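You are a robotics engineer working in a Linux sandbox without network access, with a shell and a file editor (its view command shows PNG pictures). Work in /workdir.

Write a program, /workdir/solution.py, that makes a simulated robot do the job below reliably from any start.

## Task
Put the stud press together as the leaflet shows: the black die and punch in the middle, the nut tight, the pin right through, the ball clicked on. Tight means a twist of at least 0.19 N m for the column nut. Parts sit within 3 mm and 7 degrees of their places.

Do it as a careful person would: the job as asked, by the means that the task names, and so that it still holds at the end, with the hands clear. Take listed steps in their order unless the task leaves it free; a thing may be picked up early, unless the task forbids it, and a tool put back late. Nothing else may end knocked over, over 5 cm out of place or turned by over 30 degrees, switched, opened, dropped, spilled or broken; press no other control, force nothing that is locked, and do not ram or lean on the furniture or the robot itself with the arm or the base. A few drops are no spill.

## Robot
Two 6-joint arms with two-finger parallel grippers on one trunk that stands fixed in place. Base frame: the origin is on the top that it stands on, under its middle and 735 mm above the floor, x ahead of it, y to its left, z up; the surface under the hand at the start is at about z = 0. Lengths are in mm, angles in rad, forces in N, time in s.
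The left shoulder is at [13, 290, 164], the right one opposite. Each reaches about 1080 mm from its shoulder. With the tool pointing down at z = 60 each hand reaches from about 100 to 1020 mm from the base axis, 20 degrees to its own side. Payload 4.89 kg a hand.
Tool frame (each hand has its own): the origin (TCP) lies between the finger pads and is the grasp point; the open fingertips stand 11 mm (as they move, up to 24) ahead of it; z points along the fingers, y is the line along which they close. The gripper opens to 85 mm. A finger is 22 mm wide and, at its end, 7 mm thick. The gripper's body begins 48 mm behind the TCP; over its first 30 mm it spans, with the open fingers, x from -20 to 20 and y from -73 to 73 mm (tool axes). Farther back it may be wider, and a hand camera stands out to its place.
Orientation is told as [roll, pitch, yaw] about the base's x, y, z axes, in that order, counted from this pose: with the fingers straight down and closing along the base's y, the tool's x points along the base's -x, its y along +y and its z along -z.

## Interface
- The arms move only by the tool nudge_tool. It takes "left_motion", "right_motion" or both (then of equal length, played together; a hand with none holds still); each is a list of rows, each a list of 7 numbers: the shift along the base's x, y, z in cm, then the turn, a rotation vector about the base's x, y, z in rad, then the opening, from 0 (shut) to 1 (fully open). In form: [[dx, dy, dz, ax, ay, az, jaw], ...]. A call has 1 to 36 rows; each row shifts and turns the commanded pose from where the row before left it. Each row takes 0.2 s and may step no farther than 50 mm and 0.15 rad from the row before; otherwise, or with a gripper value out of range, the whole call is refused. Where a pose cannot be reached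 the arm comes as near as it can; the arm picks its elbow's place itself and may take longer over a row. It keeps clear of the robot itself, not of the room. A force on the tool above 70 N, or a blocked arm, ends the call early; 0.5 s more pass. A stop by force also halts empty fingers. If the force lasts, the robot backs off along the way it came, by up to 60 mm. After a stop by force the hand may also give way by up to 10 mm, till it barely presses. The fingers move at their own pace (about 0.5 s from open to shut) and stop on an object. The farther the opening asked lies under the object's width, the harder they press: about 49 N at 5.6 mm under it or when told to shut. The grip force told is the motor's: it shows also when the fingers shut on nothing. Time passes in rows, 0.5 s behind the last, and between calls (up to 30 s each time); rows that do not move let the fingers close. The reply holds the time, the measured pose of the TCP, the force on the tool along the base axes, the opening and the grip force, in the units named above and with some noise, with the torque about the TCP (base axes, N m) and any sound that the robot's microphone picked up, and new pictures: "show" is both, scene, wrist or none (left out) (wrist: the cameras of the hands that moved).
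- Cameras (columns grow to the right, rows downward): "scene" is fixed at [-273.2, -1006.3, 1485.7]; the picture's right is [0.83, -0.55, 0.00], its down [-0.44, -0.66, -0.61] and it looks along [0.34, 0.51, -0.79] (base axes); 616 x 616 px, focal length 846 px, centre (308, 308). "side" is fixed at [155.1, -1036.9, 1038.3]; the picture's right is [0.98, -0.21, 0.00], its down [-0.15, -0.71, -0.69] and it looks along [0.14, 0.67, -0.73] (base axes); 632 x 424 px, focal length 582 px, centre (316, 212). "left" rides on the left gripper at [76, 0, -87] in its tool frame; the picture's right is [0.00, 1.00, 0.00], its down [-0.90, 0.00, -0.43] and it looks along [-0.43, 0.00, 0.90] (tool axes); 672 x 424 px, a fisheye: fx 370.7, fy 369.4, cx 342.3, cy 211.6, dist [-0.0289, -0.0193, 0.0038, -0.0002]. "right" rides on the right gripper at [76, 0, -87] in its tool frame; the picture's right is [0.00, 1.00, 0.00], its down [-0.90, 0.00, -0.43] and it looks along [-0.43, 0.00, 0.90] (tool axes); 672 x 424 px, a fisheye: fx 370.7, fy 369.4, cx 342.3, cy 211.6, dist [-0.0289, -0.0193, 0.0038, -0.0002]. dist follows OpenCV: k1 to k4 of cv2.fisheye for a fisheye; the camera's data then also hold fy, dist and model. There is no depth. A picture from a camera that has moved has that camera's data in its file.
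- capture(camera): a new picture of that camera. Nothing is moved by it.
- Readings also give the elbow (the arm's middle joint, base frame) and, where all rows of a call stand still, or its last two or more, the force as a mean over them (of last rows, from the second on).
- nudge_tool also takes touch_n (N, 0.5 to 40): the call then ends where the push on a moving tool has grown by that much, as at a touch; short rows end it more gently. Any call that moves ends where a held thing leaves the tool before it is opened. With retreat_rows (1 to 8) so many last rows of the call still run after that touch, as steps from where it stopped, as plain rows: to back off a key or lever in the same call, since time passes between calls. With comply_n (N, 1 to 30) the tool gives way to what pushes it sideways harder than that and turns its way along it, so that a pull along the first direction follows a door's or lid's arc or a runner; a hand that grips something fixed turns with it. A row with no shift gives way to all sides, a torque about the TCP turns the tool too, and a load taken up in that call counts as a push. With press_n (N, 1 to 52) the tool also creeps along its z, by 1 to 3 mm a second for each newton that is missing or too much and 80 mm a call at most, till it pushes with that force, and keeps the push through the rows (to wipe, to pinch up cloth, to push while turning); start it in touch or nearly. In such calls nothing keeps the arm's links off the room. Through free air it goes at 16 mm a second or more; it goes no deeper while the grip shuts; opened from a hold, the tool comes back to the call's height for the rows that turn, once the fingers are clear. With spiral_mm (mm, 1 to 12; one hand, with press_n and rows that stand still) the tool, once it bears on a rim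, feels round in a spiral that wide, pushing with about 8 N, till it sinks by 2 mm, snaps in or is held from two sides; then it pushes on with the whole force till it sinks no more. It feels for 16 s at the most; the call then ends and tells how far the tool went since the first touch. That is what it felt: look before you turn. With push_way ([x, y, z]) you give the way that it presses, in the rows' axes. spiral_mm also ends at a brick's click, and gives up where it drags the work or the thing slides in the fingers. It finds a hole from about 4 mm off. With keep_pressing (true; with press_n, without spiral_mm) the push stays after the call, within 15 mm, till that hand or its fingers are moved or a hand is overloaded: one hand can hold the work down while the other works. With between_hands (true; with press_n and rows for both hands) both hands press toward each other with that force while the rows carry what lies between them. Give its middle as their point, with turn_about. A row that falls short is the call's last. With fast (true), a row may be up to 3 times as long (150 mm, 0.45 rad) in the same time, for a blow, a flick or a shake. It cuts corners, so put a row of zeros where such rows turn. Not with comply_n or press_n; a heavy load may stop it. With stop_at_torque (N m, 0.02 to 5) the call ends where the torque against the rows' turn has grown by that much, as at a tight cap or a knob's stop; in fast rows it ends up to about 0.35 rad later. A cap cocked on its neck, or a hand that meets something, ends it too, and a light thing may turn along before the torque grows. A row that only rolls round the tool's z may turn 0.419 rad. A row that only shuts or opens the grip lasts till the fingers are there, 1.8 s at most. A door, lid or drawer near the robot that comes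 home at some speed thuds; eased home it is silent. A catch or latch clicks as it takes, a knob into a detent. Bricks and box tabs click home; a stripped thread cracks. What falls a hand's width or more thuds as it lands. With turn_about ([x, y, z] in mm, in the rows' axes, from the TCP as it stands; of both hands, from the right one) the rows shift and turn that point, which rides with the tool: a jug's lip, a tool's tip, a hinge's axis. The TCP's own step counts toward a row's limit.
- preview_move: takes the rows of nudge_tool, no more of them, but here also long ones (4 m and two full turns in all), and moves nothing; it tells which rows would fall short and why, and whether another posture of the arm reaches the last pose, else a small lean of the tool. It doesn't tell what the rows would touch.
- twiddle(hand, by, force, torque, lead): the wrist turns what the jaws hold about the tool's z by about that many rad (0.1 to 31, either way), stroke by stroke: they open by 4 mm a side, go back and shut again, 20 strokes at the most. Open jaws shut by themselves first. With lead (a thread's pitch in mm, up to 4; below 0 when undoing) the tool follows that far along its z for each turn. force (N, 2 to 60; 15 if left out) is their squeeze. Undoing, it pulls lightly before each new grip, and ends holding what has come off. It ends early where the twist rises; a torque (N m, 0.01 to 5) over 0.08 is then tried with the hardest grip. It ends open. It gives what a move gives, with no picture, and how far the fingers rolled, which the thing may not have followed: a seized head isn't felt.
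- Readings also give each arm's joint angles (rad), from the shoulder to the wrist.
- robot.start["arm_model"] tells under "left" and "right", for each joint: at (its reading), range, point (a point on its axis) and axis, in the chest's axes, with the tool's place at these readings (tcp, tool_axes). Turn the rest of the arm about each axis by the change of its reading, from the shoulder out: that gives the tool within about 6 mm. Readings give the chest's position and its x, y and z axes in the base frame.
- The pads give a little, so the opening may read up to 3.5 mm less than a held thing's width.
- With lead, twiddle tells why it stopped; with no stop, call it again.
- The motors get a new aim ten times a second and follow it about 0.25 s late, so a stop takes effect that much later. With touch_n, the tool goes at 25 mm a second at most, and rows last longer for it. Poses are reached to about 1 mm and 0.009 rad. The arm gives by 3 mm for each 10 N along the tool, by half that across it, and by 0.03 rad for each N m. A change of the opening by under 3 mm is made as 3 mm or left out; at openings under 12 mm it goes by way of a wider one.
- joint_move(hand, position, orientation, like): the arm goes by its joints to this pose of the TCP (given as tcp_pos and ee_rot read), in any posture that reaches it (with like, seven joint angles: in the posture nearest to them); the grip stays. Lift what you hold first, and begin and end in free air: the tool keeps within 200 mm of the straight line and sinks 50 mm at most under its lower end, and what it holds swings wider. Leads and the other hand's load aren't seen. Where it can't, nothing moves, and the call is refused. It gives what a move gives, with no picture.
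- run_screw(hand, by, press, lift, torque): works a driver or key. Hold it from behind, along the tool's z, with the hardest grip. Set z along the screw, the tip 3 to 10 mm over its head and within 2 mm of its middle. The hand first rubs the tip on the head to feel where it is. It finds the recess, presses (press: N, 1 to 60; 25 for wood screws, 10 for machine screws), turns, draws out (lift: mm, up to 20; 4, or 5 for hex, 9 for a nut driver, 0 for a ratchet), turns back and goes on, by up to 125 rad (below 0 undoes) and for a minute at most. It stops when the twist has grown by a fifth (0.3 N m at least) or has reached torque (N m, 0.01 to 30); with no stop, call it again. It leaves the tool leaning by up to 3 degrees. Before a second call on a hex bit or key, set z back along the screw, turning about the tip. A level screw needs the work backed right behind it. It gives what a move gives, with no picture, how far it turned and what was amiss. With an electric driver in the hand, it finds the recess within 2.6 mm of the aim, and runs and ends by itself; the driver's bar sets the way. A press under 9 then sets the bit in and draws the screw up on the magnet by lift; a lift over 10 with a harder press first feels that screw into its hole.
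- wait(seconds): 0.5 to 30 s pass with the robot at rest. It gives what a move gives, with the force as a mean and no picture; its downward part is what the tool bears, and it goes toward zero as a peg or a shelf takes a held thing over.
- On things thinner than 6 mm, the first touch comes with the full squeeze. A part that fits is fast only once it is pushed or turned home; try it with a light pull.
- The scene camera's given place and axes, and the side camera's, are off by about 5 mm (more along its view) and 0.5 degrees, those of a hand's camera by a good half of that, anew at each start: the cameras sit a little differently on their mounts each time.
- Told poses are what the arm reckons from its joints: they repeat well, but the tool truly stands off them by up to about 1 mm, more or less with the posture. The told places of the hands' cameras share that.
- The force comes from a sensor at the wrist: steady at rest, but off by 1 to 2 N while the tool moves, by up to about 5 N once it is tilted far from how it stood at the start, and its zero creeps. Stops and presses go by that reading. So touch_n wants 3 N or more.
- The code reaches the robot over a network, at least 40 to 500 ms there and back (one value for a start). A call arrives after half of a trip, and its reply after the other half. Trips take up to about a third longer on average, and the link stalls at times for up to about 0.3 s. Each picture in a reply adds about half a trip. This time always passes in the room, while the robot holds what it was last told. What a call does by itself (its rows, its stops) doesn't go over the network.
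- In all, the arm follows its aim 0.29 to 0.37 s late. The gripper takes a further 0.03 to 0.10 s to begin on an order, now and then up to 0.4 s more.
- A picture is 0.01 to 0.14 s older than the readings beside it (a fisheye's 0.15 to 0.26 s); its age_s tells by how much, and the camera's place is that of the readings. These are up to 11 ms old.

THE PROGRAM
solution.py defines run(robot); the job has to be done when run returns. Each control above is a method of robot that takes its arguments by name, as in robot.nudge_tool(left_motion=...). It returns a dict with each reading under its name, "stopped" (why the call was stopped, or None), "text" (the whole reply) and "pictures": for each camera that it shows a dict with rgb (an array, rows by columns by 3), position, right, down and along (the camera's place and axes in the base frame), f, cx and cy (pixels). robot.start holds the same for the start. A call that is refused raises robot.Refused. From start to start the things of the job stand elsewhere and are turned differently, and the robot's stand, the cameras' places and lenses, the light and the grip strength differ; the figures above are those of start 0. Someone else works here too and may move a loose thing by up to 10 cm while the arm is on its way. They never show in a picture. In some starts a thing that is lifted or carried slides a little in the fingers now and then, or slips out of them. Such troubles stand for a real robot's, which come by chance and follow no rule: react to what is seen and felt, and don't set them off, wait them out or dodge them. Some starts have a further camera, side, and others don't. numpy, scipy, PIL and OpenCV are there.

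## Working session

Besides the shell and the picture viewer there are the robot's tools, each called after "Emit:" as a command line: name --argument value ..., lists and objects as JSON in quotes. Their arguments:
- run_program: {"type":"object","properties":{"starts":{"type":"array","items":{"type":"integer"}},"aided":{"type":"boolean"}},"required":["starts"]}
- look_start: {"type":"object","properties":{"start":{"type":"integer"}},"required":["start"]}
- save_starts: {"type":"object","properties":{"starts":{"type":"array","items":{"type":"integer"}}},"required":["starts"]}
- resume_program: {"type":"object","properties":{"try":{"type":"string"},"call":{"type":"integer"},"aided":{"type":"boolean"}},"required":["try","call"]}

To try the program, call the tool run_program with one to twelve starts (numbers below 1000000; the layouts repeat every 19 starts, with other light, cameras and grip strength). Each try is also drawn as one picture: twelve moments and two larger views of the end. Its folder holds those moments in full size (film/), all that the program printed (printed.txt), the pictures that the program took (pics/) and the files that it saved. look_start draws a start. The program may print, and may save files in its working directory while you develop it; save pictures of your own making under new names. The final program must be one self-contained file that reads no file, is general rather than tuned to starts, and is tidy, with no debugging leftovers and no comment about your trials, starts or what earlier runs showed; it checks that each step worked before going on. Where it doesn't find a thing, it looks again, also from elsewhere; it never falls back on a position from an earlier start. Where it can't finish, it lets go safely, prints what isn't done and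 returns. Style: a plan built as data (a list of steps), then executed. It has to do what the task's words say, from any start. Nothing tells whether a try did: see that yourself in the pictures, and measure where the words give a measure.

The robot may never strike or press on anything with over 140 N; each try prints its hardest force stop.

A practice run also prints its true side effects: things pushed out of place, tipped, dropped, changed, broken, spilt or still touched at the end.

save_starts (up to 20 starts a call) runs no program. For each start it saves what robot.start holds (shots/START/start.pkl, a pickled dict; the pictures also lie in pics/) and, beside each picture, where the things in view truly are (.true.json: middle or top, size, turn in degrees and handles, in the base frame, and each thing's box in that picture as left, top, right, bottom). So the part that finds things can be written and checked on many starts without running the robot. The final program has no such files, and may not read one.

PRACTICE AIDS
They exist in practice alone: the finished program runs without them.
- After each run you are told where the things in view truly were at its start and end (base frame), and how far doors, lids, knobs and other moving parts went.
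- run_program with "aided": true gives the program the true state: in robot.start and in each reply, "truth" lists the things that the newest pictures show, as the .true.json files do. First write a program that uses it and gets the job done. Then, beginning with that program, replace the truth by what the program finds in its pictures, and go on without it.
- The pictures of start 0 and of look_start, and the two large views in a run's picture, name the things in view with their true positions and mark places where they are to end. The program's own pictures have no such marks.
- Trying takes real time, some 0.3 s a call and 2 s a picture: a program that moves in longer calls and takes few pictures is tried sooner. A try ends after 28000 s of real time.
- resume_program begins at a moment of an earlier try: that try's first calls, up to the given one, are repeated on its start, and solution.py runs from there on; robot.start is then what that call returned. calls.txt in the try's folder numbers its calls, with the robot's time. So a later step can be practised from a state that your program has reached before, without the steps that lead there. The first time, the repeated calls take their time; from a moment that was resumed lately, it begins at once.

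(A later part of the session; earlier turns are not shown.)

```bash
cd /workdir && cat src/a_geometry.py src/b_models.py src/c_arm.py
```

```text
"""Assembles the stud press.  Lengths are in mm, angles in rad, forces in N; poses are 4 x 4 matrices."""
import copy
import itertools
import math
from collections import Counter
from contextlib import suppress
from dataclasses import dataclass, replace
from functools import cached_property, lru_cache
from typing import Callable

import cv2
import numpy as np
from scipy import ndimage
from scipy.sparse.csgraph import dijkstra
from scipy.spatial.transform import Rotation

# ---------------------------------------------------------------- geometry

X, Y, Z = np.eye(3)
DOWN = np.diag([-1.0, 1.0, -1.0])
HANDS = ("left", "right")


def norm(v):
    v = np.asarray(v)
    return np.sqrt(np.einsum("...i,...i", v, v))


def unit(v):
    v = np.asarray(v, float)
    return v / np.maximum(norm(v), 1e-12)[..., None]


def cross(a, b):
    a, b = np.asarray(a), np.asarray(b)
    return a[..., [1, 2, 0]] * b[..., [2, 0, 1]] - a[..., [2, 0, 1]] * b[..., [1, 2, 0]]


def turn(rotvec):
    return cv2.Rodrigues(np.asarray(rotvec, float))[0]


def rotvec_of(rotation):
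    return Rotation.from_matrix(rotation).as_rotvec()


def angle_between(a, b):
    return math.acos(float(np.clip(unit(a) @ unit(b), -1, 1)))


def turn_onto(a, b):
    """The shortest turn that takes direction a to direction b."""
    axis = cross(a, b)
    if norm(axis) < 1e-9:
        axis = cross(a, X if abs(unit(a)[0]) < 0.9 else Y)
    return turn(unit(axis) * angle_between(a, b))


def pose(position=(0, 0, 0), rotation=np.eye(3)):
    matrix = np.eye(4)
    matrix[:3, :3], matrix[:3, 3] = rotation, position
    return matrix


def inverse(matrix):
    return pose(-matrix[:3, :3].T @ matrix[:3, 3], matrix[:3, :3].T)


def apply(matrix, points):
    return np.asarray(points, float) @ matrix[:3, :3].T + matrix[:3, 3]


def shifted(matrix, shift):
    return pose(matrix[:3, 3] + shift, matrix[:3, :3])


def backed(tool, distance):
    return shifted(tool, -distance * tool[:3, 2])


def turned(matrix, rotation, about):
    return pose(about + rotation @ (matrix[:3, 3] - about), rotation @ matrix[:3, :3])


def heading(direction):
    return math.atan2(direction[1], direction[0])


def circle(count):
    angles = (np.arange(count) + 0.5) * 2 * np.pi / count
    return np.stack([np.cos(angles), np.sin(angles), 0 * angles], axis=1)


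def steps(half, spacing):
    """Evenly spread values between -half and half."""
    count = max(1, round(2 * half / spacing))
    return ((np.arange(count) + 0.5) * 2 / count - 1) * half


def sphere(count):
    """Evenly spread directions."""
    height, angle = steps(1, 2 / count), np.arange(count) * np.pi * (3 - math.sqrt(5))
    return np.stack([np.cos(angle) * np.sqrt(1 - height ** 2), np.sin(angle) * np.sqrt(1 - height ** 2), height], 1)


BOX, ROD, BALL = 0, 2, 3  # how many of a solid's axes are round


@dataclass
class Solid:
    """A box, a rod (along its own z) or a ball; `half` holds its half sizes."""
    form: int
    frame: np.ndarray
    half: np.ndarray
    paint: str

    def surface(self, spacing):
        """Points and outward normals all over the solid."""
        half, patches = self.half, []
        if self.form == BALL:
            normals = sphere(round(4 * np.pi * half[0] ** 2 / spacing ** 2))
            patches.append((normals * half[0], normals))
        if self.form == ROD:
            ring = circle(max(6, round(2 * np.pi * half[0] / spacing)))
            patches += [(ring * half[0] + Z * height, ring) for height in steps(half[2], spacing)]
        for k, sign in itertools.product(range(self.form, 3), (-1, 1)):
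            lines = [[sign * half[k]] if j == k else steps(half[j], spacing) for j in range(3)]
            points = np.array(list(itertools.product(*lines)))
            points = points[norm(points[:, :self.form]) <= half[0]]
            patches.append((points, np.tile(sign * np.eye(3)[k], (len(points), 1))))
        points, normals = map(np.concatenate, zip(*patches))
        return apply(self.frame, points), normals @ self.frame[:3, :3].T

    def edges(self, spacing):
        """Points and tangents of the sharp edges, as a list of pairs."""
        rotation, half, edges = self.frame[:3, :3], self.half, []
        if self.form == ROD:
            edges = [rim(apply(self.frame, Z * end), rotation[:, 2], half[0], spacing) for end in (-half[2], half[2])]
        if self.form == BOX:
            for k, u, v in itertools.product(range(3), (-1, 1), (-1, 1)):
                points = np.roll([0, u, v], k) * half + steps(half[k], spacing)[:, None] * np.eye(3)[k]
                edges.append((apply(self.frame, points), np.tile(rotation[:, k], (len(points), 1))))
        return edges

    def contours(self, eye, spacing):
        """Like the edges, for the lines along which a round solid turns away from the eye."""
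        centre, axis, radius = self.frame[:3, 3], self.frame[:3, 2], self.half[0]
        sight = eye - centre - (axis * ((eye - centre) @ axis) if self.form == ROD else 0)
        if self.form == BOX or norm(sight) < 1.2 * radius:
            return []
        sine, sight = radius / norm(sight), unit(sight)
        centre, radius = centre + sight * radius * sine, radius * math.sqrt(1 - sine * sine)
        if self.form == BALL:
            return [rim(centre, sight, radius, spacing)]
        line, aside = centre + steps(self.half[2], spacing)[:, None] * axis, radius * cross(axis, sight)
        return [(line + sign * aside, np.tile(axis, (len(line), 1))) for sign in (-1, 1)]


def rim(centre, normal, radius, spacing):
    ring, rotation = circle(max(12, round(2 * np.pi * radius / spacing))), turn_onto(Z, normal)
    return centre + radius * ring @ rotation.T, cross(Z, ring) @ rotation.T


def box(x, y, z, paint=""):
    low, high = np.sort(np.array([x, y, z], float)).T
    return Solid(BOX, pose((low + high) / 2), (high - low) / 2, paint)


def beam(start, end, half_x, half_y, paint="", form=BOX):
    start, end = np.array(start, float), np.array(end, float)
    frame = pose((start + end) / 2, turn_onto(Z, end - start))
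    return Solid(form, frame, np.array([half_x, half_y, norm(end - start) / 2]), paint)


def rod(start, end, radius, paint=""):
    return beam(start, end, radius, radius, paint, ROD)


def post(z, radius, paint="", at=(0, 0)):
    return rod((*at, z[0]), (*at, z[1]), radius, paint)


def ball(centre, radius, paint=""):
    return Solid(BALL, pose(centre), np.full(3, float(radius)), paint)


@dataclass
class Bulk:
    """Many solids in arrays, for distances and rays."""
    centre: np.ndarray
    axes: np.ndarray
    half: np.ndarray
    flat: np.ndarray

    @staticmethod
    def of(solids):
        frames = np.array([solid.frame for solid in solids])
        return Bulk(frames[:, None, :3, 3], frames[:, :3, :3], np.array([[solid.half] for solid in solids]),
                    np.array([[np.arange(3) >= solid.form] for solid in solids]))

    def __add__(self, other):
        return Bulk(*(np.concatenate(pair) for pair in zip(vars(self).values(), vars(other).values())))

    def __getitem__(self, which):
        return Bulk(*(values[which] for values in vars(self).values()))

    def at(self, placing):
        return Bulk(apply(placing, self.centre), placing[:3, :3] @ self.axes, self.half, self.flat)

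    def near(self, point, reach):
        return self[self.distances(point[None])[:, 0] < reach]

    def distances(self, points):
        """Signed distances, a row for each solid."""
        local = np.abs((points - self.centre) @ self.axes)
        over = np.where(self.flat, local - self.half, -1e6)
        radial = norm(local * ~self.flat) - self.half[..., 0]
        over[..., 0] = np.where(self.flat[..., 0], over[..., 0], radial)
        deepest = np.maximum(np.maximum(over[..., 0], over[..., 1]), over[..., 2])
        return norm(np.maximum(over, 0)) + np.minimum(deepest, 0)

    def distance(self, points):
        return self.distances(points).min(0, initial=1e3)

    def hit(self, origins, directions, shrink=0.0):
        """How far each ray runs until it is inside a solid; infinite where it meets none."""
        start, way, half = (origins - self.centre) @ self.axes, directions @ self.axes, self.half - shrink
        rate = 1 / np.where(np.abs(way) < 1e-9, 1e-9, way)
        middle, span = -start * rate, np.where(self.flat, half * np.abs(rate), np.inf)
        start, way = start * ~self.flat, way * ~self.flat
        a, b = norm(way) ** 2 + 1e-12, np.einsum("...i,...i", start, way)
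        root = np.sqrt(np.maximum(b * b - a * (norm(start) ** 2 - half[..., 0] ** 2), 0))
        near, far = np.maximum((-b - root) / a, 0), (root - b) / a
        for k in range(3):
            near, far = np.maximum(near, middle[..., k] - span[..., k]), np.minimum(far, middle[..., k] + span[..., k])
        return np.where(near < far, near, np.inf).min(0, initial=np.inf)


class Shape:
    """A rigid body made of solids.  `holes` are (centre, normal, radius) of the holes in its faces.

    A `ribbed` one shows edges all over, so that it is told only by the silhouette of its paint.
    """

    def __init__(self, solids, holes=(), spacing=2.5, ribbed=False):
        self.solids, self.holes, self.spacing, self.ribbed = solids, holes, spacing, ribbed
        self.bulk = Bulk.of(solids)

    @cached_property
    def sharp(self):
        edges = [rim(np.array(centre, float), normal, radius, self.spacing) for centre, normal, radius in self.holes]
        edges += [edge for solid in self.solids for edge in solid.edges(self.spacing)]
        return tuple(map(np.concatenate, zip((np.zeros((0, 3)),) * 2, *edges)))

    @cached_property
    def faces(self):
        """Points and normals of the outer surface, and the number of the solid that each lies on."""
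        patches = [solid.surface(self.spacing) for solid in self.solids]
        points, normals = map(np.concatenate, zip(*patches))
        owners = np.repeat(range(len(patches)), [len(patch[0]) for patch in patches])
        outer = self.bulk.distance(points + 0.2 * normals) > 0
        return points[outer], normals[outer], owners[outer]

    def painted(self, paint):
        """The faces of the solids in this paint."""
        chosen = np.array([solid.paint == paint for solid in self.solids])[self.faces[2]]
        return [values[chosen] for values in self.faces]

    @cached_property
    def skin(self):
        return np.concatenate([self.faces[0], self.sharp[0]])

    @cached_property
    def centre(self):
        return (self.skin.min(0) + self.skin.max(0)) / 2

    @cached_property
    def radius(self):
        return norm(self.skin - self.centre).max()

    @cached_property
    def patches(self):
        """The skin in coarse cells: their centres, their radius and the cell of each point."""
        cells, groups = np.unique(np.round(self.skin / 24), axis=0, return_inverse=True)
        return cells * 24, 12 * math.sqrt(3), groups.ravel()

    def outline(self, eye):
        """Points and tangents of the edges and contours that the shape does not hide from the eye."""
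        edges = [self.sharp] + [edge for solid in self.solids for edge in solid.contours(eye, self.spacing)]
        points, tangents = map(np.concatenate, zip(*edges))
        free = np.isinf(self.bulk.hit(points, unit(eye - points), 0.25))
        if self.ribbed:
            free &= np.isinf(self.bulk.hit(points, unit(points - eye), 0.25))
        return points[free], tangents[free]


def gap(shape, placing, obstacles, enough=30.0):
    """The shape's distance from the obstacles, if it is less than `enough`."""
    near = obstacles.near(apply(placing, shape.centre), shape.radius + enough)
    centres, radii, groups = shape.patches
    distances = near.distances(apply(placing, centres)) - radii
    close = distances < enough
    if not close.any():
        return enough
    return min(enough, near[close.any(1)].distance(apply(placing, shape.skin[close.any(0)[groups]])).min())
# ---------------------------------------------------------------- the kit
# The bench frame stands on the table under the middle die seat: x towards the column, y to the left, z up.
# Each part's own frame is turned like the bench frame once the part is fitted.

BOARD_TOP = 11.0
STATIONS = (52.0, 0.0, -52.0)
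COLUMN_X, PIVOT_X, HANDLE_X = 112.7, 56.0, -24.5
HOLDER_ROWS = (-170, -235, -300)
SIDES = (-1, 1)

BASE_SHAPE = Shape(
    [box((-29.5, 138.8), (-98.9, 98.9), (BOARD_TOP, 28), "green"),
     box((COLUMN_X - 17.3, COLUMN_X + 17.3), (-17.3, 17.3), (28, 87), "green"),
     box((COLUMN_X - 9.6, COLUMN_X + 9.6), (-9.6, 9.6), (87, 153.5)),
     post((153.5, 175), 3.9, at=(COLUMN_X, 0))]
    + [post((28, 44.5), 13.9, at=(0, y)) for y in STATIONS]
    + [post((28, 45), 2.6, at=(33, 72 * side)) for side in SIDES],
    [((0, y, 44.5), Z, 4.6) for y in STATIONS], spacing=4)
BOARD = Shape([box((-140, 190), (-420, 420), (0, BOARD_TOP))], spacing=20)
HOLDERS = Bulk.of(
    [post((BOARD_TOP, top), radius, at=(x, y)) for y in HOLDER_ROWS
     for x, radius, top in ((-110, 11.8, 26), (-49.5, 4, 21), (10, 11.8, 41))]
    + [box((x - 2.7, x + 2.7), (-334, -304), (BOARD_TOP, 29)) for x in (97.4, 112.3)]
    + [box((100, 110), (-334, -304), (BOARD_TOP, 23)), box((98, 112), (-360, -351), (BOARD_TOP, 16.5))]
    + [box((-36, 4), (y - 2.8, y + 2.8), (BOARD_TOP, 19)) for y in (337, 352.5)]
    + [box((x - 3, x + 3), (228, 290), (BOARD_TOP, 19)) for x in (-110, -90)])
ROOM = Bulk.of([
    box((-420, 440), (-680, 630), (-50, 0)),  # table
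    box((432, 900), (-1500, 1500), (-50, 1500)),  # wall ahead
    box((-1500, 900), (622, 1000), (-50, 1500)),  # wall to the left
    box((370, 440), (-1500, -520), (120, 260)),  # window sill
    box((-115, 230), (-820, -553), (0, 90)),  # bin
    beam((236, 40, -9), (393, 40, 262), 15, 218),  # leaflet
    box((290, 440), (-178, 258), (0, 110))])  # its prop
CAMERA_POLE = Bulk.of([post((0, 90), 52), box((-80, 85), (-35, 35), (75, 130)), rod((10, 0, 120), (-190, 0, 900), 30)])


def die_shape(paint):
    return Shape([post((0, 14), 4.0, paint), post((14, 25.6), 10.6, paint)], spacing=2)


def punch_shape(paint):
    return Shape([post((0, 52), 4.1, paint), post((52, 63.6), 9.5, paint)], spacing=2)


FENCE_SHAPE = Shape([box((-7, 7), (-85.8, 85.8), (0, 33.5), "grey")],
                    [((0, 72 * side, z), Z, 3.1) for side in SIDES for z in (0, 33.5)], spacing=3)
HEAD_SHAPE = Shape(
    [box((-13.9, 13.9), (-69.8, 69.8), (0, 14.8), "grey"),
     box((13.9, COLUMN_X - 17.9), (-17.7, 17.7), (0, 14.8), "grey"),
     box((44.1, 71.6), (-10.3, 10.3), (14.8, 51.2), "grey")]
    + [post((14.8, 18), 11.4, "grey", at=(0, y)) for y in STATIONS]
    + [box((44.1, 71.6), (10.3 * side, 18.3 * side), (14.8, 72.6), "grey") for side in SIDES]
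    + [box((COLUMN_X - 17.9, COLUMN_X + 17.9), (10.7 * side, 17.9 * side), (0, 69.3), "grey") for side in SIDES]
    + [box((COLUMN_X + 10.7 * side, COLUMN_X + 17.9 * side), (-10.7, 10.7), (0, 69.3), "grey") for side in SIDES],
    [((0, y, 18), Z, 9.2) for y in STATIONS] + [((PIVOT_X, 18.3 * side, 60.8), Y, 4.4) for side in SIDES], spacing=3)
< truncated lines 362-409 >
    def apart(self, one, other):
        """How far points of the part lie from each other in these two poses."""
        ends = self.shape.centre + self.shape.radius * (np.array([Z, -Z]) if self.round else np.array([X, -X, Y, -Y, Z]))
        return min(norm(apply(one, ends) - apply(other @ twin, ends)).max() for twin in (np.eye(4), *self.twins))

    @cached_property
    def probes(self):
        return self.shape.skin[::1 + len(self.shape.skin) // 700]

    def gaps(self, placing, others, points=None):
        """How far points of the part's skin are from the others; a thin stem may stand in anything round."""
        points = self.probes if points is None else points
        others = others.near(apply(placing, self.shape.centre), self.shape.radius + 15)
        distances = others.distances(apply(placing, points))
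        distances[np.ix_(~others.flat[:, 0, 0], (norm(points[:, :2]) < 5) & self.round)] = 1e3
        return distances.min(0, initial=30)

    def overlaps(self, placing, others):
        points, normals, _ = self.shape.faces
        return self.gaps(placing, others, (points - 2.5 * normals)[::5]).min() < -1.5

    def misfit(self, placing, others):
        """How far the part, in this pose, would be from resting on the others without tipping."""
        gaps = self.gaps(placing, others)
        feet = apply(placing, self.probes[gaps < max(gaps.min(), 0) + 3]) - apply(placing, self.probes.mean(0))
        return abs(gaps.min()) + 0.3 * max(0, -(feet @ circle(12).T).max(0).min() - 2)


UP, OVER = (0, 0, 1), (0, 0, -1)
BASE = Kind("base", BASE_SHAPE, "green", [UP], [], [], False)
BRASS_DIE, BLACK_DIE = (
    Kind(f"{name} die", die_shape(paint), paint, [UP, *leaning(1.12, 1.57)], [OVER], girths(21.2, 20, 22.5) + girths(8, 5))
    for name, paint in (("brass", "yellow"), ("black", "black")))
BRASS_PUNCH, BLACK_PUNCH = (
    Kind(f"{name} punch", punch_shape(paint), paint, [UP, *leaning(1.47)], [OVER, *leaning(1.25, 1.7)],
         girths(19, 57, 60) + girths(8.2, 30))
    for name, paint in (("brass", "yellow"), ("black", "black")))
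FENCE = Kind(
    "fence", FENCE_SHAPE, "grey", [UP, (0, 0.12, 1), (1, 0, 0), (1, 0.12, 0)], [(0, 0.3, 1), (1, 0.3, 0)],
    pinches(X, 14, (0, 0, 22), (0, 26, 22)) + pinches(Z, 33.5, (0, 32, 16.75)), False,
    (half_turn(X, (0, 0, 16.75)), half_turn(Y, (0, 0, 16.75)), half_turn(Z, (0, 0, 0))))
HEAD = Kind(
    "head", HEAD_SHAPE, "grey", [UP],
    [OVER, (-1, 0, 0), (0.7, 0, -0.7), *map(tuple, Z + 0.13 * circle(6)),
     *((x, y * side, z) for side in SIDES for x, y, z in ((0, 0.77, -0.64), (-0.41, 0.91, 0)))],
    pinches(Y, 36.6, (58, 0, 56), (58, 0, 14)), False)
WASHER = Kind("washer", WASHER_SHAPE, "black", [UP, *leaning(0.4)], leaning(0.8, 1.57), girths(33.2, 3.2),
              twins=(half_turn(X, (0, 0, 3.2)),))
NUT = Kind("nut", NUT_SHAPE, "grey", [UP, *leaning(0.32, 0.62, 0.94)], [OVER, *leaning(1.57, 2.7)],
           girths(30, 9.7) + pinches(Z, 14.6, (5, 0, 7.3)))
SPRING = Kind("spring", SPRING_SHAPE, "blue", [UP, *leaning(1.57)], leaning(0.5, 1.05), girths(16, 15, 19),
              twins=(half_turn(X, (0, 0, 11.7)),))
LEVER = Kind(
    "lever", LEVER_SHAPE, "red", [UP, *map(tuple, Z + 0.25 * circle(6))],
    [(0.94, 0, 0.35), (-0.65, 0, -0.76), (-1, 0, 0),
     *((x, y * side, z) for side in SIDES for x, y, z in ((-0.5, 0.59, -0.63), (0.44, 0.76, -0.47), (-0.69, 0.73, 0)))],
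    pinches(Y, 17.6, (25, 0, 10), (52, 0, 9)) + pinches(X, 14.4, (0, 32, 6), (0, -32, 6)), False)
PIN = Kind("pin", PIN_SHAPE, "yellow", leaning(1.57, 1.42), [OVER, *leaning(1.15, 1.9)], girths(20.2, 52) + girths(7.6, 22))
KNOB = Kind("ball", KNOB_SHAPE, "black", [UP], [], girths(30.8, KNOB_FLAT))


def fingertip(width):
    """How far the fingertips stand ahead of the TCP at this opening."""
    return math.sqrt(57.15 ** 2 - (width / 2 - 4.9) ** 2) - 32.3


@lru_cache(maxsize=None)
def gripper(width):
    """The hand in its tool frame, opened to this width: (the fingers' ends, the rest)."""
    tip, inner, ends = fingertip(width), width / 2, []
    rest = [box((-16, 16), (-34, 34), (-100, -48)), post((-200, -94), 38), box((-56, -30), (-18, 18), (-119, -79)),
            beam((36, 0, -122), (70, 0, -104), 6, 12), beam((88, 0, -112), (76, 0, -88), 14, 22)]
    for side in SIDES:
        ends += [box((-11, 11), (side * inner, side * (inner + 7.3)), (tip - 37, tip)),
                 box((-11, 11), (side * (inner + 7.3), side * (inner + 12.5)), (tip - 37, tip - 7))]
        knuckle = np.array([0, side * (51 + 0.09 * width), -63 - 0.29 * width])
        rest += [box((-14, 14), (side * (inner + 1), side * (inner + 15)), (tip - 46, tip - 31)),
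                 box((-14.5, 14.5), (side * (inner + 7), side * (inner + 31)), (tip - 60, tip - 43)),
                 beam((0, side * (inner + 24), tip - 52), knuckle, 17, 9),
                 beam(knuckle, (0, side * 28, -85), 17, 10),
                 beam((0, side * (inner + 7), tip - 44), (0, side * 13, -75), 19.5, 6)]
    return Shape(ends, spacing=4), Shape(rest, spacing=9)
# ---------------------------------------------------------------- the arms

OPEN = 85.0
CAMERA_MOUNT = pose((76, 0, -87), turn(Y * -0.4435) @ turn(Z * np.pi / 2))


class Setback(Exception):
    """A move or a check did not go as planned; the step may be tried again."""


class Missing(Exception):
    """A part cannot be found at all."""


class Undone(Exception):
    """The earlier step that is given has to be done again."""


def tool_rotation(direction, yaw):
    """Fingers along `direction`, swung there from straight down after a turn by `yaw`."""
    return turn_onto(-Z, direction) @ turn(Z * yaw) @ DOWN


def sphere_chain(*links):
    """Rows of (x, y, z, radius) along links given as (start, end, radius, count)."""
    return np.concatenate([np.column_stack([start + np.arange(count)[:, None] / (count - 1) * (end - start),
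                                            np.full(count, radius)]) for start, end, radius, count in links])


def sphere_gap(some, others):
    return (norm(some[:, None, :3] - others[:, :3]) - some[:, None, 3] - others[:, 3]).min()


HAND_SPHERES = np.array([[0, 0, 0, 26], [0, 35, -35, 30], [0, -35, -35, 30], [0, 40, -72, 28], [0, -40, -72, 28],
                         [0, 0, -105, 44], [0, 0, -150, 42], [82, 0, -100, 25], [-40, 0, -100, 24]], float)


@dataclass
class Posture:
    """Where an arm's links are, as spheres, and how its wrist is rolled."""
    turret: float
    roll: float
    trunk: np.ndarray
    forearm: np.ndarray
    wrist: np.ndarray
    hand: np.ndarray

    @cached_property
    def links(self):
        return np.concatenate([self.trunk, self.forearm, self.wrist])

    @cached_property
    def spheres(self):
        return np.concatenate([self.links, self.hand])


class Arm:
    def __init__(self, robot, name):
        self.robot, self.name, self.reply = robot, name, robot.start
        self.side = 1 if name == "left" else -1
        model = robot.start["arm_model"][name]
        point, across = np.array(model["point"]), np.array(model["axis"][1])
        self.ranges = np.array(model["range"])[[0, 1, 3, 4, 5, 6]]
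        self.root = point[0] + robot.start["chest position"]
        self.column = sphere_chain((self.root - Z * 140, self.root, 68, 4))
        self.offset = (point[5] - point[0]) @ across
        self.upper, self.fore = (norm(cross(point[j] - point[i], across)) for i, j in ((1, 3), (3, 4)))
        self.reach = (np.array(model["tcp"]) - point[5]) @ np.array(model["tool_axes"][2])
        self.crank = (point[6] - point[5]) @ np.array(model["axis"][5]) * self.side
        self.aim, self.opening = self.tool, min(OPEN, self.width)
        self.mount = np.eye(4)  # where the camera truly sits, from its told place
        self.tint = None  # the colour of the board in this camera
        self.load = None  # the part in the fingers
        self.heard = []

    @property
    def tool(self):
        rotation = Rotation.from_euler("xyz", self.reply[self.name + "_ee_rot"]).as_matrix() @ DOWN
        return pose(self.reply[self.name + "_tcp_pos"], rotation)

    @property
    def width(self):
        return self.reply[self.name + "_width"]

    @property
    def force(self):
        return np.array(self.reply[self.name + "_wrist_force"])

    def posture(self, tool, spare=-np.inf):
        """The elbow-up posture for this pose; None if it comes within `spare` of a joint's stop or of a dead point."""
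        along = tool[:3, 2]
        wrist = tool[:3, 3] - self.reach * along
        radius = max(norm((wrist - self.root)[:2]), abs(self.offset))
        turret = heading(wrist - self.root) - math.asin(self.offset / radius)
        ahead = np.array([math.cos(turret), math.sin(turret), 0])
        across = cross(Z, ahead)
        crank = unit(cross(along, across))
        knee = wrist - self.crank * crank - self.root
        out, up = knee @ ahead, knee[2]
        cosine = np.clip((out ** 2 + up ** 2 - self.upper ** 2 - self.fore ** 2) / (2 * self.upper * self.fore), -1, 1)
        bend = math.acos(cosine)
        lift = math.atan2(out, up) - math.atan2(self.fore * math.sin(bend), self.upper + self.fore * cosine)
        roll = math.atan2(-tool[:3, 1] @ crank, -tool[:3, 0] @ crank)
        joints = np.array([turret, lift, bend, lift + bend + math.atan2(crank[2], crank @ ahead), np.pi / 2, roll])
        dead = (radius - abs(self.offset) - 20) / 100, bend - 0.27, 3.0 - bend, norm(cross(along, across)) - 0.34
        if min(*(joints - self.ranges[:, 0]), *(self.ranges[:, 1] - joints), *dead) < spare:
            return None
        aside = across * np.sign(self.offset)
        elbow = self.root + self.upper * (ahead * math.sin(lift) + Z * math.cos(lift))
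        knee = self.root + ahead * out + Z * up
        return Posture(
            turret, roll,
            sphere_chain((self.root - Z * 140, self.root, 68, 4), (self.root, self.root + aside * 145, 62, 4),
                         (self.root + aside * 138, elbow + aside * 138, 56, 9)),
            sphere_chain((elbow + aside * 140, elbow, 60, 3), (elbow, knee + aside * 7, 44, 9)),
            sphere_chain((knee, knee + aside * 134, 44, 4), (wrist - crank * 110, wrist, 44, 3),
                         (wrist - along * 15, wrist + along * 50, 44, 3)),
            np.column_stack([apply(tool, HAND_SPHERES[:, :3]), HAND_SPHERES[:, 3]]))

    def yaw_of(self, tool):
        """The tool's yaw, counted so that the wrist does not wind past its stop."""
        yaw = heading(-(turn_onto(tool[:3, 2], -Z) @ tool[:3, 0]))
        posture = self.posture(tool)
        return yaw + 2 * np.pi * round((posture.turret + posture.roll - yaw) / (2 * np.pi))

    def leg(self, start, goal, step):
        """Poses along the straight way from start to goal, a row apart."""
        shift, swing = goal[:3, 3] - start[:3, 3], angle_between(start[:3, 2], goal[:3, 2])
        first, last = self.yaw_of(start), self.yaw_of(goal)
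        count = max(1, math.ceil(max(norm(shift) / step, math.hypot(1.2 * swing, last - first) / 0.135)))
        return [pose(start[:3, 3] + share * shift,
                     tool_rotation(unit(start[:3, 2] + share * (goal[:3, 2] - start[:3, 2])), first + share * (last - first)))
                for share in np.arange(1, count + 1) / count]

    def rows(self, poses):
        rows, last = [], self.aim
        for goal in poses:
            shift, twist = (goal[:3, 3] - last[:3, 3]) / 10, rotvec_of(goal[:3, :3] @ last[:3, :3].T)
            count = max(1, math.ceil(norm(twist) / 0.148))
            rows += [[*map(float, shift / count), *map(float, twist / count), float(self.opening / OPEN)]] * count
            last = goal
        return rows

    def move(self, *goals, opening=None, step=45, rest=0, show=False, **options):
        """Go through the goals in straight legs, then stand for `rest` rows.  Returns why it stopped, if it did."""
        self.opening = self.opening if opening is None else float(np.clip(opening, 0, OPEN))
        poses = []
        for start, goal in zip((self.aim,) + goals, goals):
            if not np.allclose(start, goal, atol=1e-4):
                poses += poses[-1:] + self.leg(start, goal, step)
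        goal = poses[-1] if poses else self.aim
        rows = self.rows(poses + [goal] * max(rest, 3 * show, not poses))
        for first in range(0, len(rows), 36):
            shown = {"show": "wrist"} if show and first + 36 >= len(rows) else {}
            self.reply = self.robot.nudge_tool(**{self.name + "_motion": rows[first:first + 36]}, **shown, **options)
            self.heard.append(self.reply.get("heard") or "")
            if self.reply["stopped"] or "out of reach" in self.reply["text"]:
                break
        stopped, miss = self.reply["stopped"], self.tool[:3, 3] - goal[:3, 3]
        astray = norm(miss) > 6 or angle_between(self.tool[:3, 0], goal[:3, 0]) > 0.08
        self.aim = self.tool if stopped or astray or "press_n" in options else shifted(goal, 0.4 * miss)
        if self.load and self.width < 0.7 * self.load.grip.width - 1:
            self.load.lost = True
            raise Setback(f"the {self.unload().kind.name} has left the fingers")
        if not options and (stopped or astray):
            raise Setback(f"the {self.name} arm did not get where it was sent ({stopped or 'out of reach'})")
        return stopped

    def unload(self):
        """Count the held part as standing where it now is."""
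        part, self.load = self.load, None
        part.pose, part.grip = self.tool @ part.grip.hold, None
        return part

    def trim(self, goal, way):
        """Bring the TCP as close to the line through the goal along `way` as the joints allow."""
        for _ in range(3):
            self.move(goal, step=10, rest=1)
            if norm(cross(self.tool[:3, 3] - goal[:3, 3], way)) < 0.35:
                break

    def screw(self, torque, pitch):
        """Turn what lies between the fingers down its thread for a while; True once it is that tight."""
        self.reply = self.robot.twiddle(hand=self.name, by=31, torque=torque, lead=pitch)
        self.aim, self.opening = self.tool, self.width
        return "rose to the torque" in (self.reply["stopped"] or "")

    def unwind(self, back):
        """Draw the hand back, and roll it away from the wrist's stop."""
        roll = -0.4 * np.sign(self.reply[self.name + "_joint angles"][-1])
        goal = self.aim @ pose(-Z * back, turn(Z * roll))
        self.reply = self.robot.nudge_tool(**{self.name + "_motion": self.rows([goal])})
        self.aim = goal

    def picture(self):
        """A picture from the hand at rest: the one that came with the last move, or a new one."""
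        picture = self.reply["pictures"].get(self.name)
        if picture is None or self.reply is self.robot.start:
            picture = self.robot.capture(camera=self.name)["pictures"][self.name]
        return picture
```

```bash
cd /workdir && sed -n 52,108p src/b_models.py
```

```text
    + [post((14.8, 18), 11.4, "grey", at=(0, y)) for y in STATIONS]
    + [box((44.1, 71.6), (10.3 * side, 18.3 * side), (14.8, 72.6), "grey") for side in SIDES]
    + [box((COLUMN_X - 17.9, COLUMN_X + 17.9), (10.7 * side, 17.9 * side), (0, 69.3), "grey") for side in SIDES]
    + [box((COLUMN_X + 10.7 * side, COLUMN_X + 17.9 * side), (-10.7, 10.7), (0, 69.3), "grey") for side in SIDES],
    [((0, y, 18), Z, 9.2) for y in STATIONS] + [((PIVOT_X, 18.3 * side, 60.8), Y, 4.4) for side in SIDES], spacing=3)
WASHER_SHAPE = Shape([post((0, 6.4), 16.6, "black")], [((0, 0, z), Z, 4.2) for z in (0, 6.4)], spacing=2)
NUT_SHAPE = Shape([post((0, 4.8), 8.3, "grey"), post((4.8, 14.6), 15.2, "grey")],
                  [((0, 0, z), Z, 4.1) for z in (0, 14.6)], spacing=2)
SPRING_SHAPE = Shape([post((0, 23.4), 8.0, "blue")], spacing=2, ribbed=True)
LEVER_SHAPE = Shape(
    [box((-7.2, 7.2), (-65.1, 65.1), (0, 12.3), "red"), box((7.2, 66.7), (-8.8, 8.8), (0, 17.7), "red"),
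     rod((10, 0, 16), (HANDLE_X, 0, 59.5), 5, "red"), post((59.5, 79), 5, "red", at=(HANDLE_X, 0)),
     post((79, 92.3), 4.1, at=(HANDLE_X, 0))],
    [((PIVOT_X, 8.8 * side, 9.2), Y, 4.0) for side in SIDES], spacing=3)
PIN_SHAPE = Shape([post((0, 42), 3.8), post((42, 59.5), 10.1, "yellow")], spacing=2)
KNOB_FLAT = 13.3  # from the ball's centre to the flat round its hole
KNOB_SHAPE = Shape([ball((0, 0, KNOB_FLAT), 15.4, "black")], spacing=2)


def leaning(*angles):
    """Directions that lean from z by these angles."""
    return [(math.sin(angle), 0, math.cos(angle)) for angle in angles]


def half_turn(axis, about):
    return turned(np.eye(4), turn(np.pi * axis), np.array(about, float))


def pinches(across, width, *centres):
    """Places where the fingers can take a part, as (middle, closing direction, width)."""
    return [(np.array(centre, float), across, width) for centre in centres]


def girths(width, *heights):
    return pinches(X, width, *(Z * height for height in heights))


@dataclass(eq=False)
class Kind:
    """A sort of part.  `rests` and `falls` are its directions that may point up: as laid out, and after a fall."""
    name: str
    shape: Shape
    paint: str
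    rests: list
    falls: list
    pinches: list  # the best first
    round: bool = True  # it is the same however it is turned about its z
    twins: tuple = ()  # other turns that leave it the same

    @cached_property
    def symmetries(self):
        spins = np.arange(0, 2 * np.pi, np.pi / 12) if self.round else [0]
        return np.array([twin @ pose(rotation=turn(Z * spin)) for twin in (np.eye(4), *self.twins) for spin in spins])

    def apart(self, one, other):
        """How far points of the part lie from each other in these two poses."""
        ends = self.shape.centre + self.shape.radius * (np.array([Z, -Z]) if self.round else np.array([X, -X, Y, -Y, Z]))
```

```bash
cd /workdir && cat src/d_vision.py src/e_finder.py
```

```text
# ---------------------------------------------------------------- pictures and fitting

def ramp(values, low, high):
    return np.clip((values - low) / (high - low), 0, 1)


def paint_share(colours, paint):
    """How likely each of these colours (log RGB, with the board's at 0) is that paint."""
    red, green, blue = np.moveaxis(colours, -1, 0)
    warm, yellow = red - green, green - blue
    if paint == "green":
        return ramp(yellow - warm, 0.1, 0.25) * ramp(-warm, 0.1, 0.2)
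    if paint == "blue":
        return ramp(-yellow, 0.2, 0.32) * ramp(-warm, 0.1, 0.2)
    if paint == "yellow":
        return np.maximum(ramp(yellow, 0.28, 0.5), 0.6 * ramp(red, 0.35, 0.5) * ramp(yellow, -0.1, 0.1))
    if paint == "red":
        return ramp(warm - 0.25 * yellow, 0.2, 0.4)
    neutral = ramp(np.maximum(abs(warm + 0.04), abs(yellow + 0.06)), 0.36, 0.22)
    return neutral * (ramp(green, -0.5, -0.95) if paint == "black" else ramp(green, -1.05, -0.7))


def squared_slopes(image):
    """Gradients as squared vectors, so that light-dark and dark-light edges count alike."""
    across, down = (np.atleast_3d(cv2.Scharr(image, cv2.CV_32F, *order)) / 32 for order in ((1, 0), (0, 1)))
    return np.dstack([(across ** 2 - down ** 2).sum(2), 2 * (across * down).sum(2)])


class View:
    """A picture from a hand's fisheye camera.  `screen` is the robot's own bulk as it stood."""

    def __init__(self, picture, arm, screen):
        axes = np.array([picture["right"], picture["down"], picture["along"]]).T
        self.told = pose(picture["position"], Rotation.from_matrix(axes).as_matrix())
        self.focal, self.centre = np.array([picture["f"], picture["fy"]]), np.array([picture["cx"], picture["cy"]])
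        self.lens = np.array([*picture["dist"][::-1], 1.0])
        self.rgb, self.size = picture["rgb"], np.array(picture["rgb"].shape[1::-1])
        self.arm, self.screen = arm, screen
        self.camera = self.told @ arm.mount

    @property
    def eye(self):
        return self.camera[:3, 3]

    def moved(self, change):
        """The same view, with the camera and its screen moved in this way."""
        view = copy.copy(self)
        view.camera, view.screen = change @ self.camera, self.screen.at(change)
        return view

    def project(self, points, camera=None):
        local = apply(inverse(self.camera if camera is None else camera), points)
        radial = np.maximum(norm(local[..., :2]), 1e-9)
        angle = np.minimum(np.arctan2(radial, local[..., 2]), 1.45)
        return local[..., :2] * (angle * np.polyval(self.lens, angle ** 2) / radial)[..., None] * self.focal + self.centre

    def rays(self, pixels):
        flat = (pixels - self.centre) / self.focal
        angle = radial = np.maximum(norm(flat), 1e-9)
        for _ in range(6):
            angle = radial / np.polyval(self.lens, angle ** 2)
        local = np.concatenate([flat * (np.sin(angle) / radial)[..., None], np.cos(angle)[..., None]], -1)
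        return local @ self.camera[:3, :3].T

    def sample(self, image, pixels):
        pixels = pixels.astype(np.float32)
        return cv2.remap(image, pixels if pixels.ndim == 3 else pixels[None], None, cv2.INTER_LINEAR).reshape(
            pixels.shape[:-1] + image.shape[2:]) if pixels.size else np.zeros(pixels.shape[:-1] + image.shape[2:])

    def shows(self, points, others):
        """Which points lie in the picture and are hidden neither by the robot nor by the other bulk."""
        pixels, sight = self.project(points), self.eye - points
        shown = ((pixels > 4) & (pixels < self.size - 5)).all(-1)
        if shown.any():
            middle, reach = points[shown].mean(0), norm(np.ptp(points[shown], axis=0)) / 2 + 12
            line = np.linspace(middle, self.eye, math.ceil(norm(middle - self.eye) / 20) + 1)
            bulk = self.screen + others
            bulk = bulk[bulk.distances(line).min(1) < reach]
            shown[shown] = bulk.hit(points[shown], unit(sight[shown]), 0.8) > norm(sight[shown]) - 12
        return shown

    @cached_property
    def free(self):
        """1 where the robot does not hide the view."""
        grid = np.stack(np.meshgrid(*(np.arange(3.5, side, 8) for side in self.size)), -1)
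        rays = self.rays(grid).reshape(-1, 3)
        free = np.isinf(self.screen.hit(self.eye + 12 * rays, rays)).reshape(grid.shape[:2]).astype(np.float32)
        return cv2.resize(cv2.erode(free, np.ones((3, 3))), tuple(map(int, self.size)))

    def shade(self, rgb):
        """Log colours, counted from the board's."""
        return np.log((rgb + np.float32(8)) / np.float32(self.arm.tint + 8))

    def colours(self, blur):
        return self.shade(cv2.GaussianBlur(self.rgb.astype(np.float32), (0, 0), blur))

    @cached_property
    def soft(self):
        return cv2.GaussianBlur(self.rgb, (0, 0), 1)

    @cached_property
    def slopes(self):
        return squared_slopes(cv2.GaussianBlur(np.log(self.rgb + np.float32(25)), (0, 0), 0.7))

    @cached_property
    def blue_slopes(self):
        mask = cv2.morphologyEx(paint_share(self.colours(1), "blue"), cv2.MORPH_CLOSE, np.ones((5, 5)))
        return squared_slopes(cv2.GaussianBlur(0.25 * mask, (0, 0), 1.2))

    def edges_near(self, slopes, pixels, normals, reach):
        """Offset and contrast of the likeliest edge along each normal."""
        offsets = np.arange(-reach - 0.5, reach + 0.6, 0.25)
        slopes = self.sample(slopes, pixels[:, None] + offsets[:, None] * normals[:, None])
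        u, v = normals.T[..., None]
        contrast = np.sqrt(np.maximum(slopes[..., 0] * (u * u - v * v) + slopes[..., 1] * 2 * u * v, 0))
        contrast = ndimage.gaussian_filter1d(contrast, 2, axis=1, mode="nearest")
        before, here, after = contrast[:, :-2], contrast[:, 1:-1], contrast[:, 2:]
        merit = ((here >= before) & (here > after)) * np.sqrt(here) * np.exp(-1.4 * (offsets[1:-1] / reach) ** 2)
        best = np.arange(len(pixels)), merit.argmax(1)
        bend = np.minimum(before[best] - 2 * here[best] + after[best], -1e-9)
        fraction = np.clip(0.5 * (before[best] - after[best]) / bend, -0.5, 0.5)
        return offsets[1:-1][best[1]] + 0.25 * fraction, here[best] * (merit[best] > 0)


def rarity(tangents):
    """Weights that let the few edges across a long part count against the many along it."""
    spread = tangents.T @ tangents / len(tangents)
    return 1 / (0.1 + np.einsum("ij,jk,ik->i", tangents, spread, tangents))


class Trace:
    """The outline of a shape in one view, matched to the picture's edges."""

    def __init__(self, view, shape, placing, others):
        points, tangents = shape.outline(apply(inverse(placing), view.eye))
        slant = norm(cross(tangents, unit(points - apply(inverse(placing), view.eye))))
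        shown = view.shows(apply(placing, points), others) & (slant > 0.15)
        self.view, self.shape, self.points, self.tangents = view, shape, points[shown], tangents[shown]
        self.slopes = view.blue_slopes if shape.ribbed else view.slopes
        self.slop = 1 + shape.ribbed * 0.3 * view.focal[0] / norm(view.eye - placing[:3, 3])

    def match(self, placing, reach):
        pixels = self.view.project(apply(placing, self.points))
        self.normals = unit(self.view.project(apply(placing, self.points + 0.1 * self.tangents)) - pixels) @ [[0, 1], [-1, 0]]
        self.offsets, contrast = self.view.edges_near(self.slopes, pixels, self.normals, reach * self.slop)
        if self.shape.ribbed:  # a patch of paint looks swollen or shrunk, depending on what lies behind it
            outward = np.sign(((pixels - self.view.project(apply(placing, self.shape.centre))) * self.normals).sum(1))
            self.offsets -= outward * np.clip(np.median(outward * self.offsets), -self.slop, self.slop)
        self.targets = pixels + self.offsets[:, None] * self.normals
        self.weights = np.clip((contrast - 0.008) / 0.03, 0, 1)
        return self

    def misses(self, placing, camera=None):
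        return ((self.view.project(apply(placing, self.points), camera) - self.targets) * self.normals).sum(1) / self.slop

    @property
    def support(self):
        """For each point, how well an edge lies right under it."""
        return self.weights * np.exp(-0.5 * (self.offsets / self.slop / 1.2) ** 2)


def solve(misses, weights, values, leeway, scale):
    """Robust Gauss-Newton steps on `misses(values)`; each value is drawn towards 0 by its leeway."""
    for _ in range(3):
        miss = misses(values)
        slope = np.stack([(misses(values + 1e-3 * change) - miss) / 1e-3 for change in np.diag(leeway)], 1)
        weighted = slope.T * weights / (1 + (miss / scale) ** 2) / scale ** 2
        pull = values / np.maximum(leeway, 1e-9)
        values = values - leeway * np.linalg.solve(weighted @ slope + np.eye(len(values)), weighted @ miss + pull)
    return values


def nudged(placing, values, about, axes=np.eye(3)):
    return shifted(turned(placing, turn(axes @ values[3:6]), about), axes @ values[:3])


def fit(shape, start, views, others, leeway, reaches=(5, 3.5, 2.5, 2, 1.5), axes=np.eye(3)):
    """The pose near `start` in which the shape's outline lies on the edges in the views.

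    `leeway` tells how far it is expected to be shifted along, and turned about, each of the axes.
    """
    values, placing, about = np.zeros(6), start, apply(start, shape.centre)
    for number, reach in enumerate(reaches):
        if number % 2 == 0:
            traces = [trace for view in views if len((trace := Trace(view, shape, placing, others)).points) > 8]
        if not traces:
            break
        weights = np.concatenate([trace.match(placing, reach).weights * min(1, 40 / len(trace.points)) for trace in traces])
        values = solve(lambda v: np.concatenate([trace.misses(nudged(start, v, about, axes)) for trace in traces]),
                       weights, values, np.array(leeway, float), 0.35 * reach)
        placing = nudged(start, values, about, axes)
    return placing


def edge_support(shape, placing, views, others):
    traces = [trace.match(placing, 2) for view in views if len((trace := Trace(view, shape, placing, others)).points) > 8]
    if not traces:
        return 0.0
    return np.average(np.concatenate([trace.support for trace in traces]),
                      weights=rarity(np.concatenate([trace.tangents for trace in traces])))


def calibrate(views, bench, others):
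    """Where the camera truly sits on its hand, and where the bench stands, from views of the press's base."""
    traces = []
    for view in views:
        placing = fit(BASE_SHAPE, bench, [view], others, (6, 6, 6, 0.02, 0.02, 0.02), (12, 9, 6, 4, 3, 2, 1.5))
        traces.append(Trace(view, BASE_SHAPE, placing, others).match(placing, 1.5))

    def unpack(values):
        return nudged(np.eye(4), values[:6], np.zeros(3)), nudged(bench, values[6:], bench[:3, 3])

    def misses(values):
        mount, placing = unpack(values)
        return np.concatenate([trace.misses(placing, trace.view.told @ mount) for trace in traces])

    weights = np.concatenate([trace.weights * 40 / len(trace.points) for trace in traces])
    values, leeway = np.zeros(12), np.array([3, 3, 4, 0.008, 0.008, 0.008, 20, 20, 0.7, 0, 0, 0.1])
    for scale in (8, 3, 1.5):
        values = solve(misses, weights, values, leeway, scale)
    return *unpack(values), np.average(np.abs(misses(values)), weights=weights)
# ---------------------------------------------------------------- finding things

class Volume:
    """What the views agree on in each cell of a box, outside the known things: level edges, and paints."""

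    def __init__(self, views, low, high, cell, paints, known):
        self.low, self.pitch = np.array(low, float), np.array([cell, cell, 2 * cell])
        self.counts = np.ceil((high - self.low) / self.pitch / [4, 4, 1]).astype(int) * [4, 4, 1]
        self.strides = np.array([1, self.counts[0], self.counts[0] * self.counts[1]])
        size = tuple(map(int, self.counts[:2]))
        sparse = [np.arange(1.5, count, 4) for count in size]
        floor = self.low + np.stack([*np.meshgrid(*sparse), np.zeros((len(sparse[1]), len(sparse[0])))], -1) * cell
        sums = np.zeros((3 + len(paints), *self.counts[::-1]), np.float32)
        for view in views:
            blur = max(0.7, 0.45 * cell * view.focal[0] / max(view.eye[2], norm(view.eye - floor).min()))
            image = np.dstack([view.colours(blur), view.free])
            for level, layer in enumerate(np.moveaxis(sums, 1, 0)):
                pixels = cv2.resize(view.project(floor + Z * level * self.pitch[2]).astype(np.float32), size)
                flat = view.sample(image, pixels)
                weight = cv2.erode(flat[..., 3], np.ones((3, 3)))
                left, top, width, height = cv2.boundingRect((weight > 0).astype(np.uint8))
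                if min(width, height) < 3:
                    continue
                window = np.s_[top:top + height, left:left + width]
                colours = np.ascontiguousarray(flat[window][..., :3])
                along, across = (cv2.Sobel(colours, cv2.CV_32F, *order, scale=1 / 8) for order in ((1, 0), (0, 1)))
                a, b, c = (np.einsum("...i,...i", *pair) for pair in ((along, along), (across, across), (along, across)))
                shares = [paint_share(colours, paint) for paint in paints]
                for total, term in zip(layer, [1, (a - b) / (a + b + 0.003), 2 * c / (a + b + 0.003), *shares]):
                    total[window] += weight[window] * term
        sums[1:] /= np.maximum(sums[0], 1.7)
        sums = sums.reshape(len(sums), -1)
        marked = np.flatnonzero(sum(abs(values) for values in sums[1:]) > 0.3)
        marked = marked[self.place(marked)[:, 2] > BOARD_TOP + 2]
        places = self.place(marked)
        for k in range(len(known.half)):
            sums[:, marked[known[k:k + 1].distance(places) < 1.5]] = 0
        self.edges, self.paints = sums[1:3], dict(zip(paints, sums[3:]))

    def place(self, cells):
        return self.low + np.asarray(cells)[..., None] // self.strides % self.counts * self.pitch

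    def search(self, shape, paint, up, headings, heights):
        """The best (merit, pose) for each heading, with the shape's `up` up and its lowest point within `heights`."""
        tilt = turn_onto(up, Z)
        template = Template(shape, paint, tuple(unit(up)))
        coloured = paint in self.paints
        evidence = self.paints.get(paint)
        anchor = template.painted[0] if coloured else template.edges[0]
        first, last = np.clip(np.round((np.add(heights, anchor[2] - template.foot) - self.low[2]) / self.pitch[2]), 0, None).astype(int)
        band = np.s_[first * self.strides[2]:(last + 1) * self.strides[2]]
        starts = band.start + np.flatnonzero((evidence[band] if coloured else np.hypot(*self.edges[:, band])) > 0.3)
        for angle in headings if len(starts) else ():
            spin, cells, merit = turn(Z * angle), starts, 0.0

            def read(values, points):
                offsets = np.round((points - anchor) @ spin.T / self.pitch).astype(int) @ self.strides
                return values.take(cells[:, None] + offsets, mode="clip")

            for chunk, keep in ((np.s_[:2], 0.25), (np.s_[2:8], 0.2), (np.s_[8:20], 0.2), (np.s_[20:], 1)):
                directions = 2 * (template.directions[chunk] + angle)
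                merit = merit - sum(read(values, template.edges[chunk]) @ (wave(directions) * template.level[chunk])
                                    for values, wave in zip(self.edges, (np.cos, np.sin)))
                if coloured:
                    merit = merit + (read(evidence, template.painted[chunk]) - 0.6 * read(evidence, template.halo[chunk])).sum(1)
                count = min(len(cells), max(150, int(keep * len(cells))))
                best = np.argpartition(-merit, count - 1)[:count]
                cells, merit = cells[best], merit[best]
            places, merit = self.place(cells[np.argsort(-merit)]), -np.sort(-merit)
            for _ in range(30 if len(headings) == 1 else 5):
                if not len(merit):
                    break
                yield merit[0] / Template.COUNT, pose(places[0] - spin @ anchor, spin @ tilt)
                apart = norm((places - places[0])[:, :2]) > 12
                places, merit = places[apart], merit[apart]


@lru_cache(maxsize=None)
class Template:
    """Samples of a shape as seen from above: on its edges, on its paint and just beside it."""
    COUNT = 60

    def __init__(self, shape, paint, up):
        tilt, pick = turn_onto(up, Z), np.random.default_rng(0).permutation

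        def some(count):
            return np.resize(pick(count), self.COUNT)

        points, tangents = (values @ tilt.T for values in shape.outline(shape.centre + 2000 * np.array(up)))
        level = np.flatnonzero(abs(tangents[:, 2]) < 0.8)
        odds = rarity(tangents[level])
        level = np.random.default_rng(0).choice(level, self.COUNT, len(level) < self.COUNT, odds / odds.sum())
        self.edges, self.directions = points[level], np.arctan2(tangents[level, 1], tangents[level, 0])
        self.level = norm(tangents[level, :2])
        points, normals, _ = shape.painted(paint)
        painted = points - 1.5 * normals
        self.painted = painted[some(len(painted))] @ tilt.T
        self.painted[0] = self.painted[(shape.bulk.distance(self.painted @ tilt) - 0.02 * self.painted[:, 2]).argmin()]
        halo = points + 6 * normals
        halo = halo[np.isinf(shape.bulk.hit(halo + 200 * np.array(up), -np.array([up]), -4))]
        self.halo, self.foot = halo[some(len(halo))] @ tilt.T, (shape.skin @ up).min()


def paint_support(shape, paint, placing, views, others):
    """How much of the shape's visible paint the views show where it should be."""
    faces = shape.painted(paint)
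    points, normals, owners = (values[::1 + len(values) // 200] for values in faces)
    points, normals = apply(placing, points), normals @ placing[:3, :3].T
    seen, sums = np.zeros((2, len(shape.solids)))
    for view in views:
        shown = (normals * unit(view.eye - points)).sum(1) > 0.3
        shown[shown] = view.shows(points[shown], others + shape.bulk.at(placing))
        np.add.at(seen, owners[shown], 1)
        np.add.at(sums, owners[shown], paint_share(view.shade(view.sample(view.soft, view.project(points[shown]))), paint))
    return math.exp(np.average(np.log((sums + 0.1) / (seen + 0.1)), weights=np.minimum(seen, 15))) if seen.any() else 0.0


def best_views(views, point, others, count=4):
    """The nearest few of the views that show the point, from directions well apart."""
    costs = {view: norm(view.eye - point) / 200 + norm(view.project(point) - view.centre) / 400
             for view in views if view.shows(point[None], others)[0]}
    chosen = []
    while costs and len(chosen) < count:
        chosen.append(min(costs, key=costs.get))
        costs = {view: cost + 2 * max(0, 0.6 - angle_between(view.eye - point, chosen[-1].eye - point))
                 for view, cost in costs.items() if view is not chosen[-1]}
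    return chosen


def likeness(kind, placing, views, others):
    """From 0 to 1, how well the views show a part of this kind in this pose."""
    return edge_support(kind.shape, placing, views, others) * math.sqrt(paint_support(kind.shape, kind.paint, placing, views, others))


def refine(kind, guess, views, others):
    """Fits the part to the views again and again while that makes it likelier; gives (likeness, kind, pose)."""
    scale = np.mean([view.focal[0] / norm(view.eye - apply(guess, kind.shape.centre)) for view in views])
    reach, best = scale * (2.5 + 0.04 * kind.shape.radius), (-1, kind, guess)
    for _ in range(3):
        placing = fit(kind.shape, best[2], views, others, (3, 3, 1.5, 0.1, 0.1, 0.1), np.geomspace(max(reach, 3), 1.6, 4))
        score = likeness(kind, placing, views, others) - 0.03 * max(0, kind.misfit(placing, others) - 1.5)
        gain, best = score - best[0], max(best, (score, kind, placing), key=lambda find: find[0])
        if gain < 0.02 or score < 0.2:
            break
    return best


def polish(find, views, others):
    """Tries a doubtful find leaning in other ways, for as long as one of them is likelier."""
    for _ in range(3):
        score, kind, placing = find
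        if score < 0.72:
            middle = apply(placing, kind.probes.mean(0))
            find = max((refine(kind, turned(placing, turn(0.17 * axis), middle), views, others) for axis in circle(6)),
                       key=lambda find: find[0])
        if find[0] < score + 0.015:
            return score, kind, placing
    return find


def identify(wanted, views, low, high, others, cell, fallen=False, hints=(), effort=1):
    """Finds parts of the wanted kinds in a box; gives a list of (likeness, kind, pose), the surest first."""
    known = others.near((low + high) / 2, norm(high - low) / 2)
    volume = Volume(views, low, high, cell, sorted({kind.paint for kind in wanted} - {"grey"}), known)
    finds = [refine(kind, placing, views, others) for kind, placing in hints]
    for kind in dict.fromkeys(wanted):
        guesses, tries = [], 4 * effort * (1 + wanted.count(kind))
        for up in kind.rests + kind.falls * fallen:
            count = 1 if kind.round and abs(up[2]) == 1 else max(16, round(np.pi * kind.shape.radius / cell))
            guesses += volume.search(kind.shape, kind.paint, up, steps(np.pi, 2 * np.pi / count), (-2, high[2] if fallen else 21))
        rested = []
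        for merit, guess in sorted(guesses, key=lambda guess: -guess[0])[:60 * tries]:
            sunk = kind.gaps(guess, others).min()
            if abs(sunk) < 11:
                guess = shifted(guess, -Z * sunk)
                rested.append((merit - 0.02 * abs(sunk) - 0.06 * kind.misfit(guess, others), guess))
            if len(rested) > 15 * tries:
                break
        tried = []
        for merit, guess in sorted(rested, key=lambda guess: -guess[0]):
            centre = apply(guess, kind.shape.centre)
            near = [other for other in tried if norm(apply(other, kind.shape.centre) - centre) < 0.5 * kind.shape.radius + 6]
            if len(near) >= 4 or any(kind.apart(guess, other) < 0.15 * kind.shape.radius + 6 for other in near):
                continue
            tried.append(guess)
            chosen = best_views(views, centre, others[:0])
            if len(chosen) > 1:
                finds.append(refine(kind, guess, chosen, others))
            if len(tried) >= tries:
                break
    chosen, wanted = [], list(wanted)
    for find in sorted(finds, key=lambda find: -find[0] - 0.002 * min(find[1].shape.radius, 40)):
        _, kind, placing = find
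        if kind in wanted and not kind.overlaps(placing, sum((other.shape.bulk.at(at) for _, other, at in chosen), others)):
            chosen.append(polish(find, best_views(views, apply(placing, kind.shape.centre), others[:0]), others))
            wanted.remove(kind)
    return chosen
```

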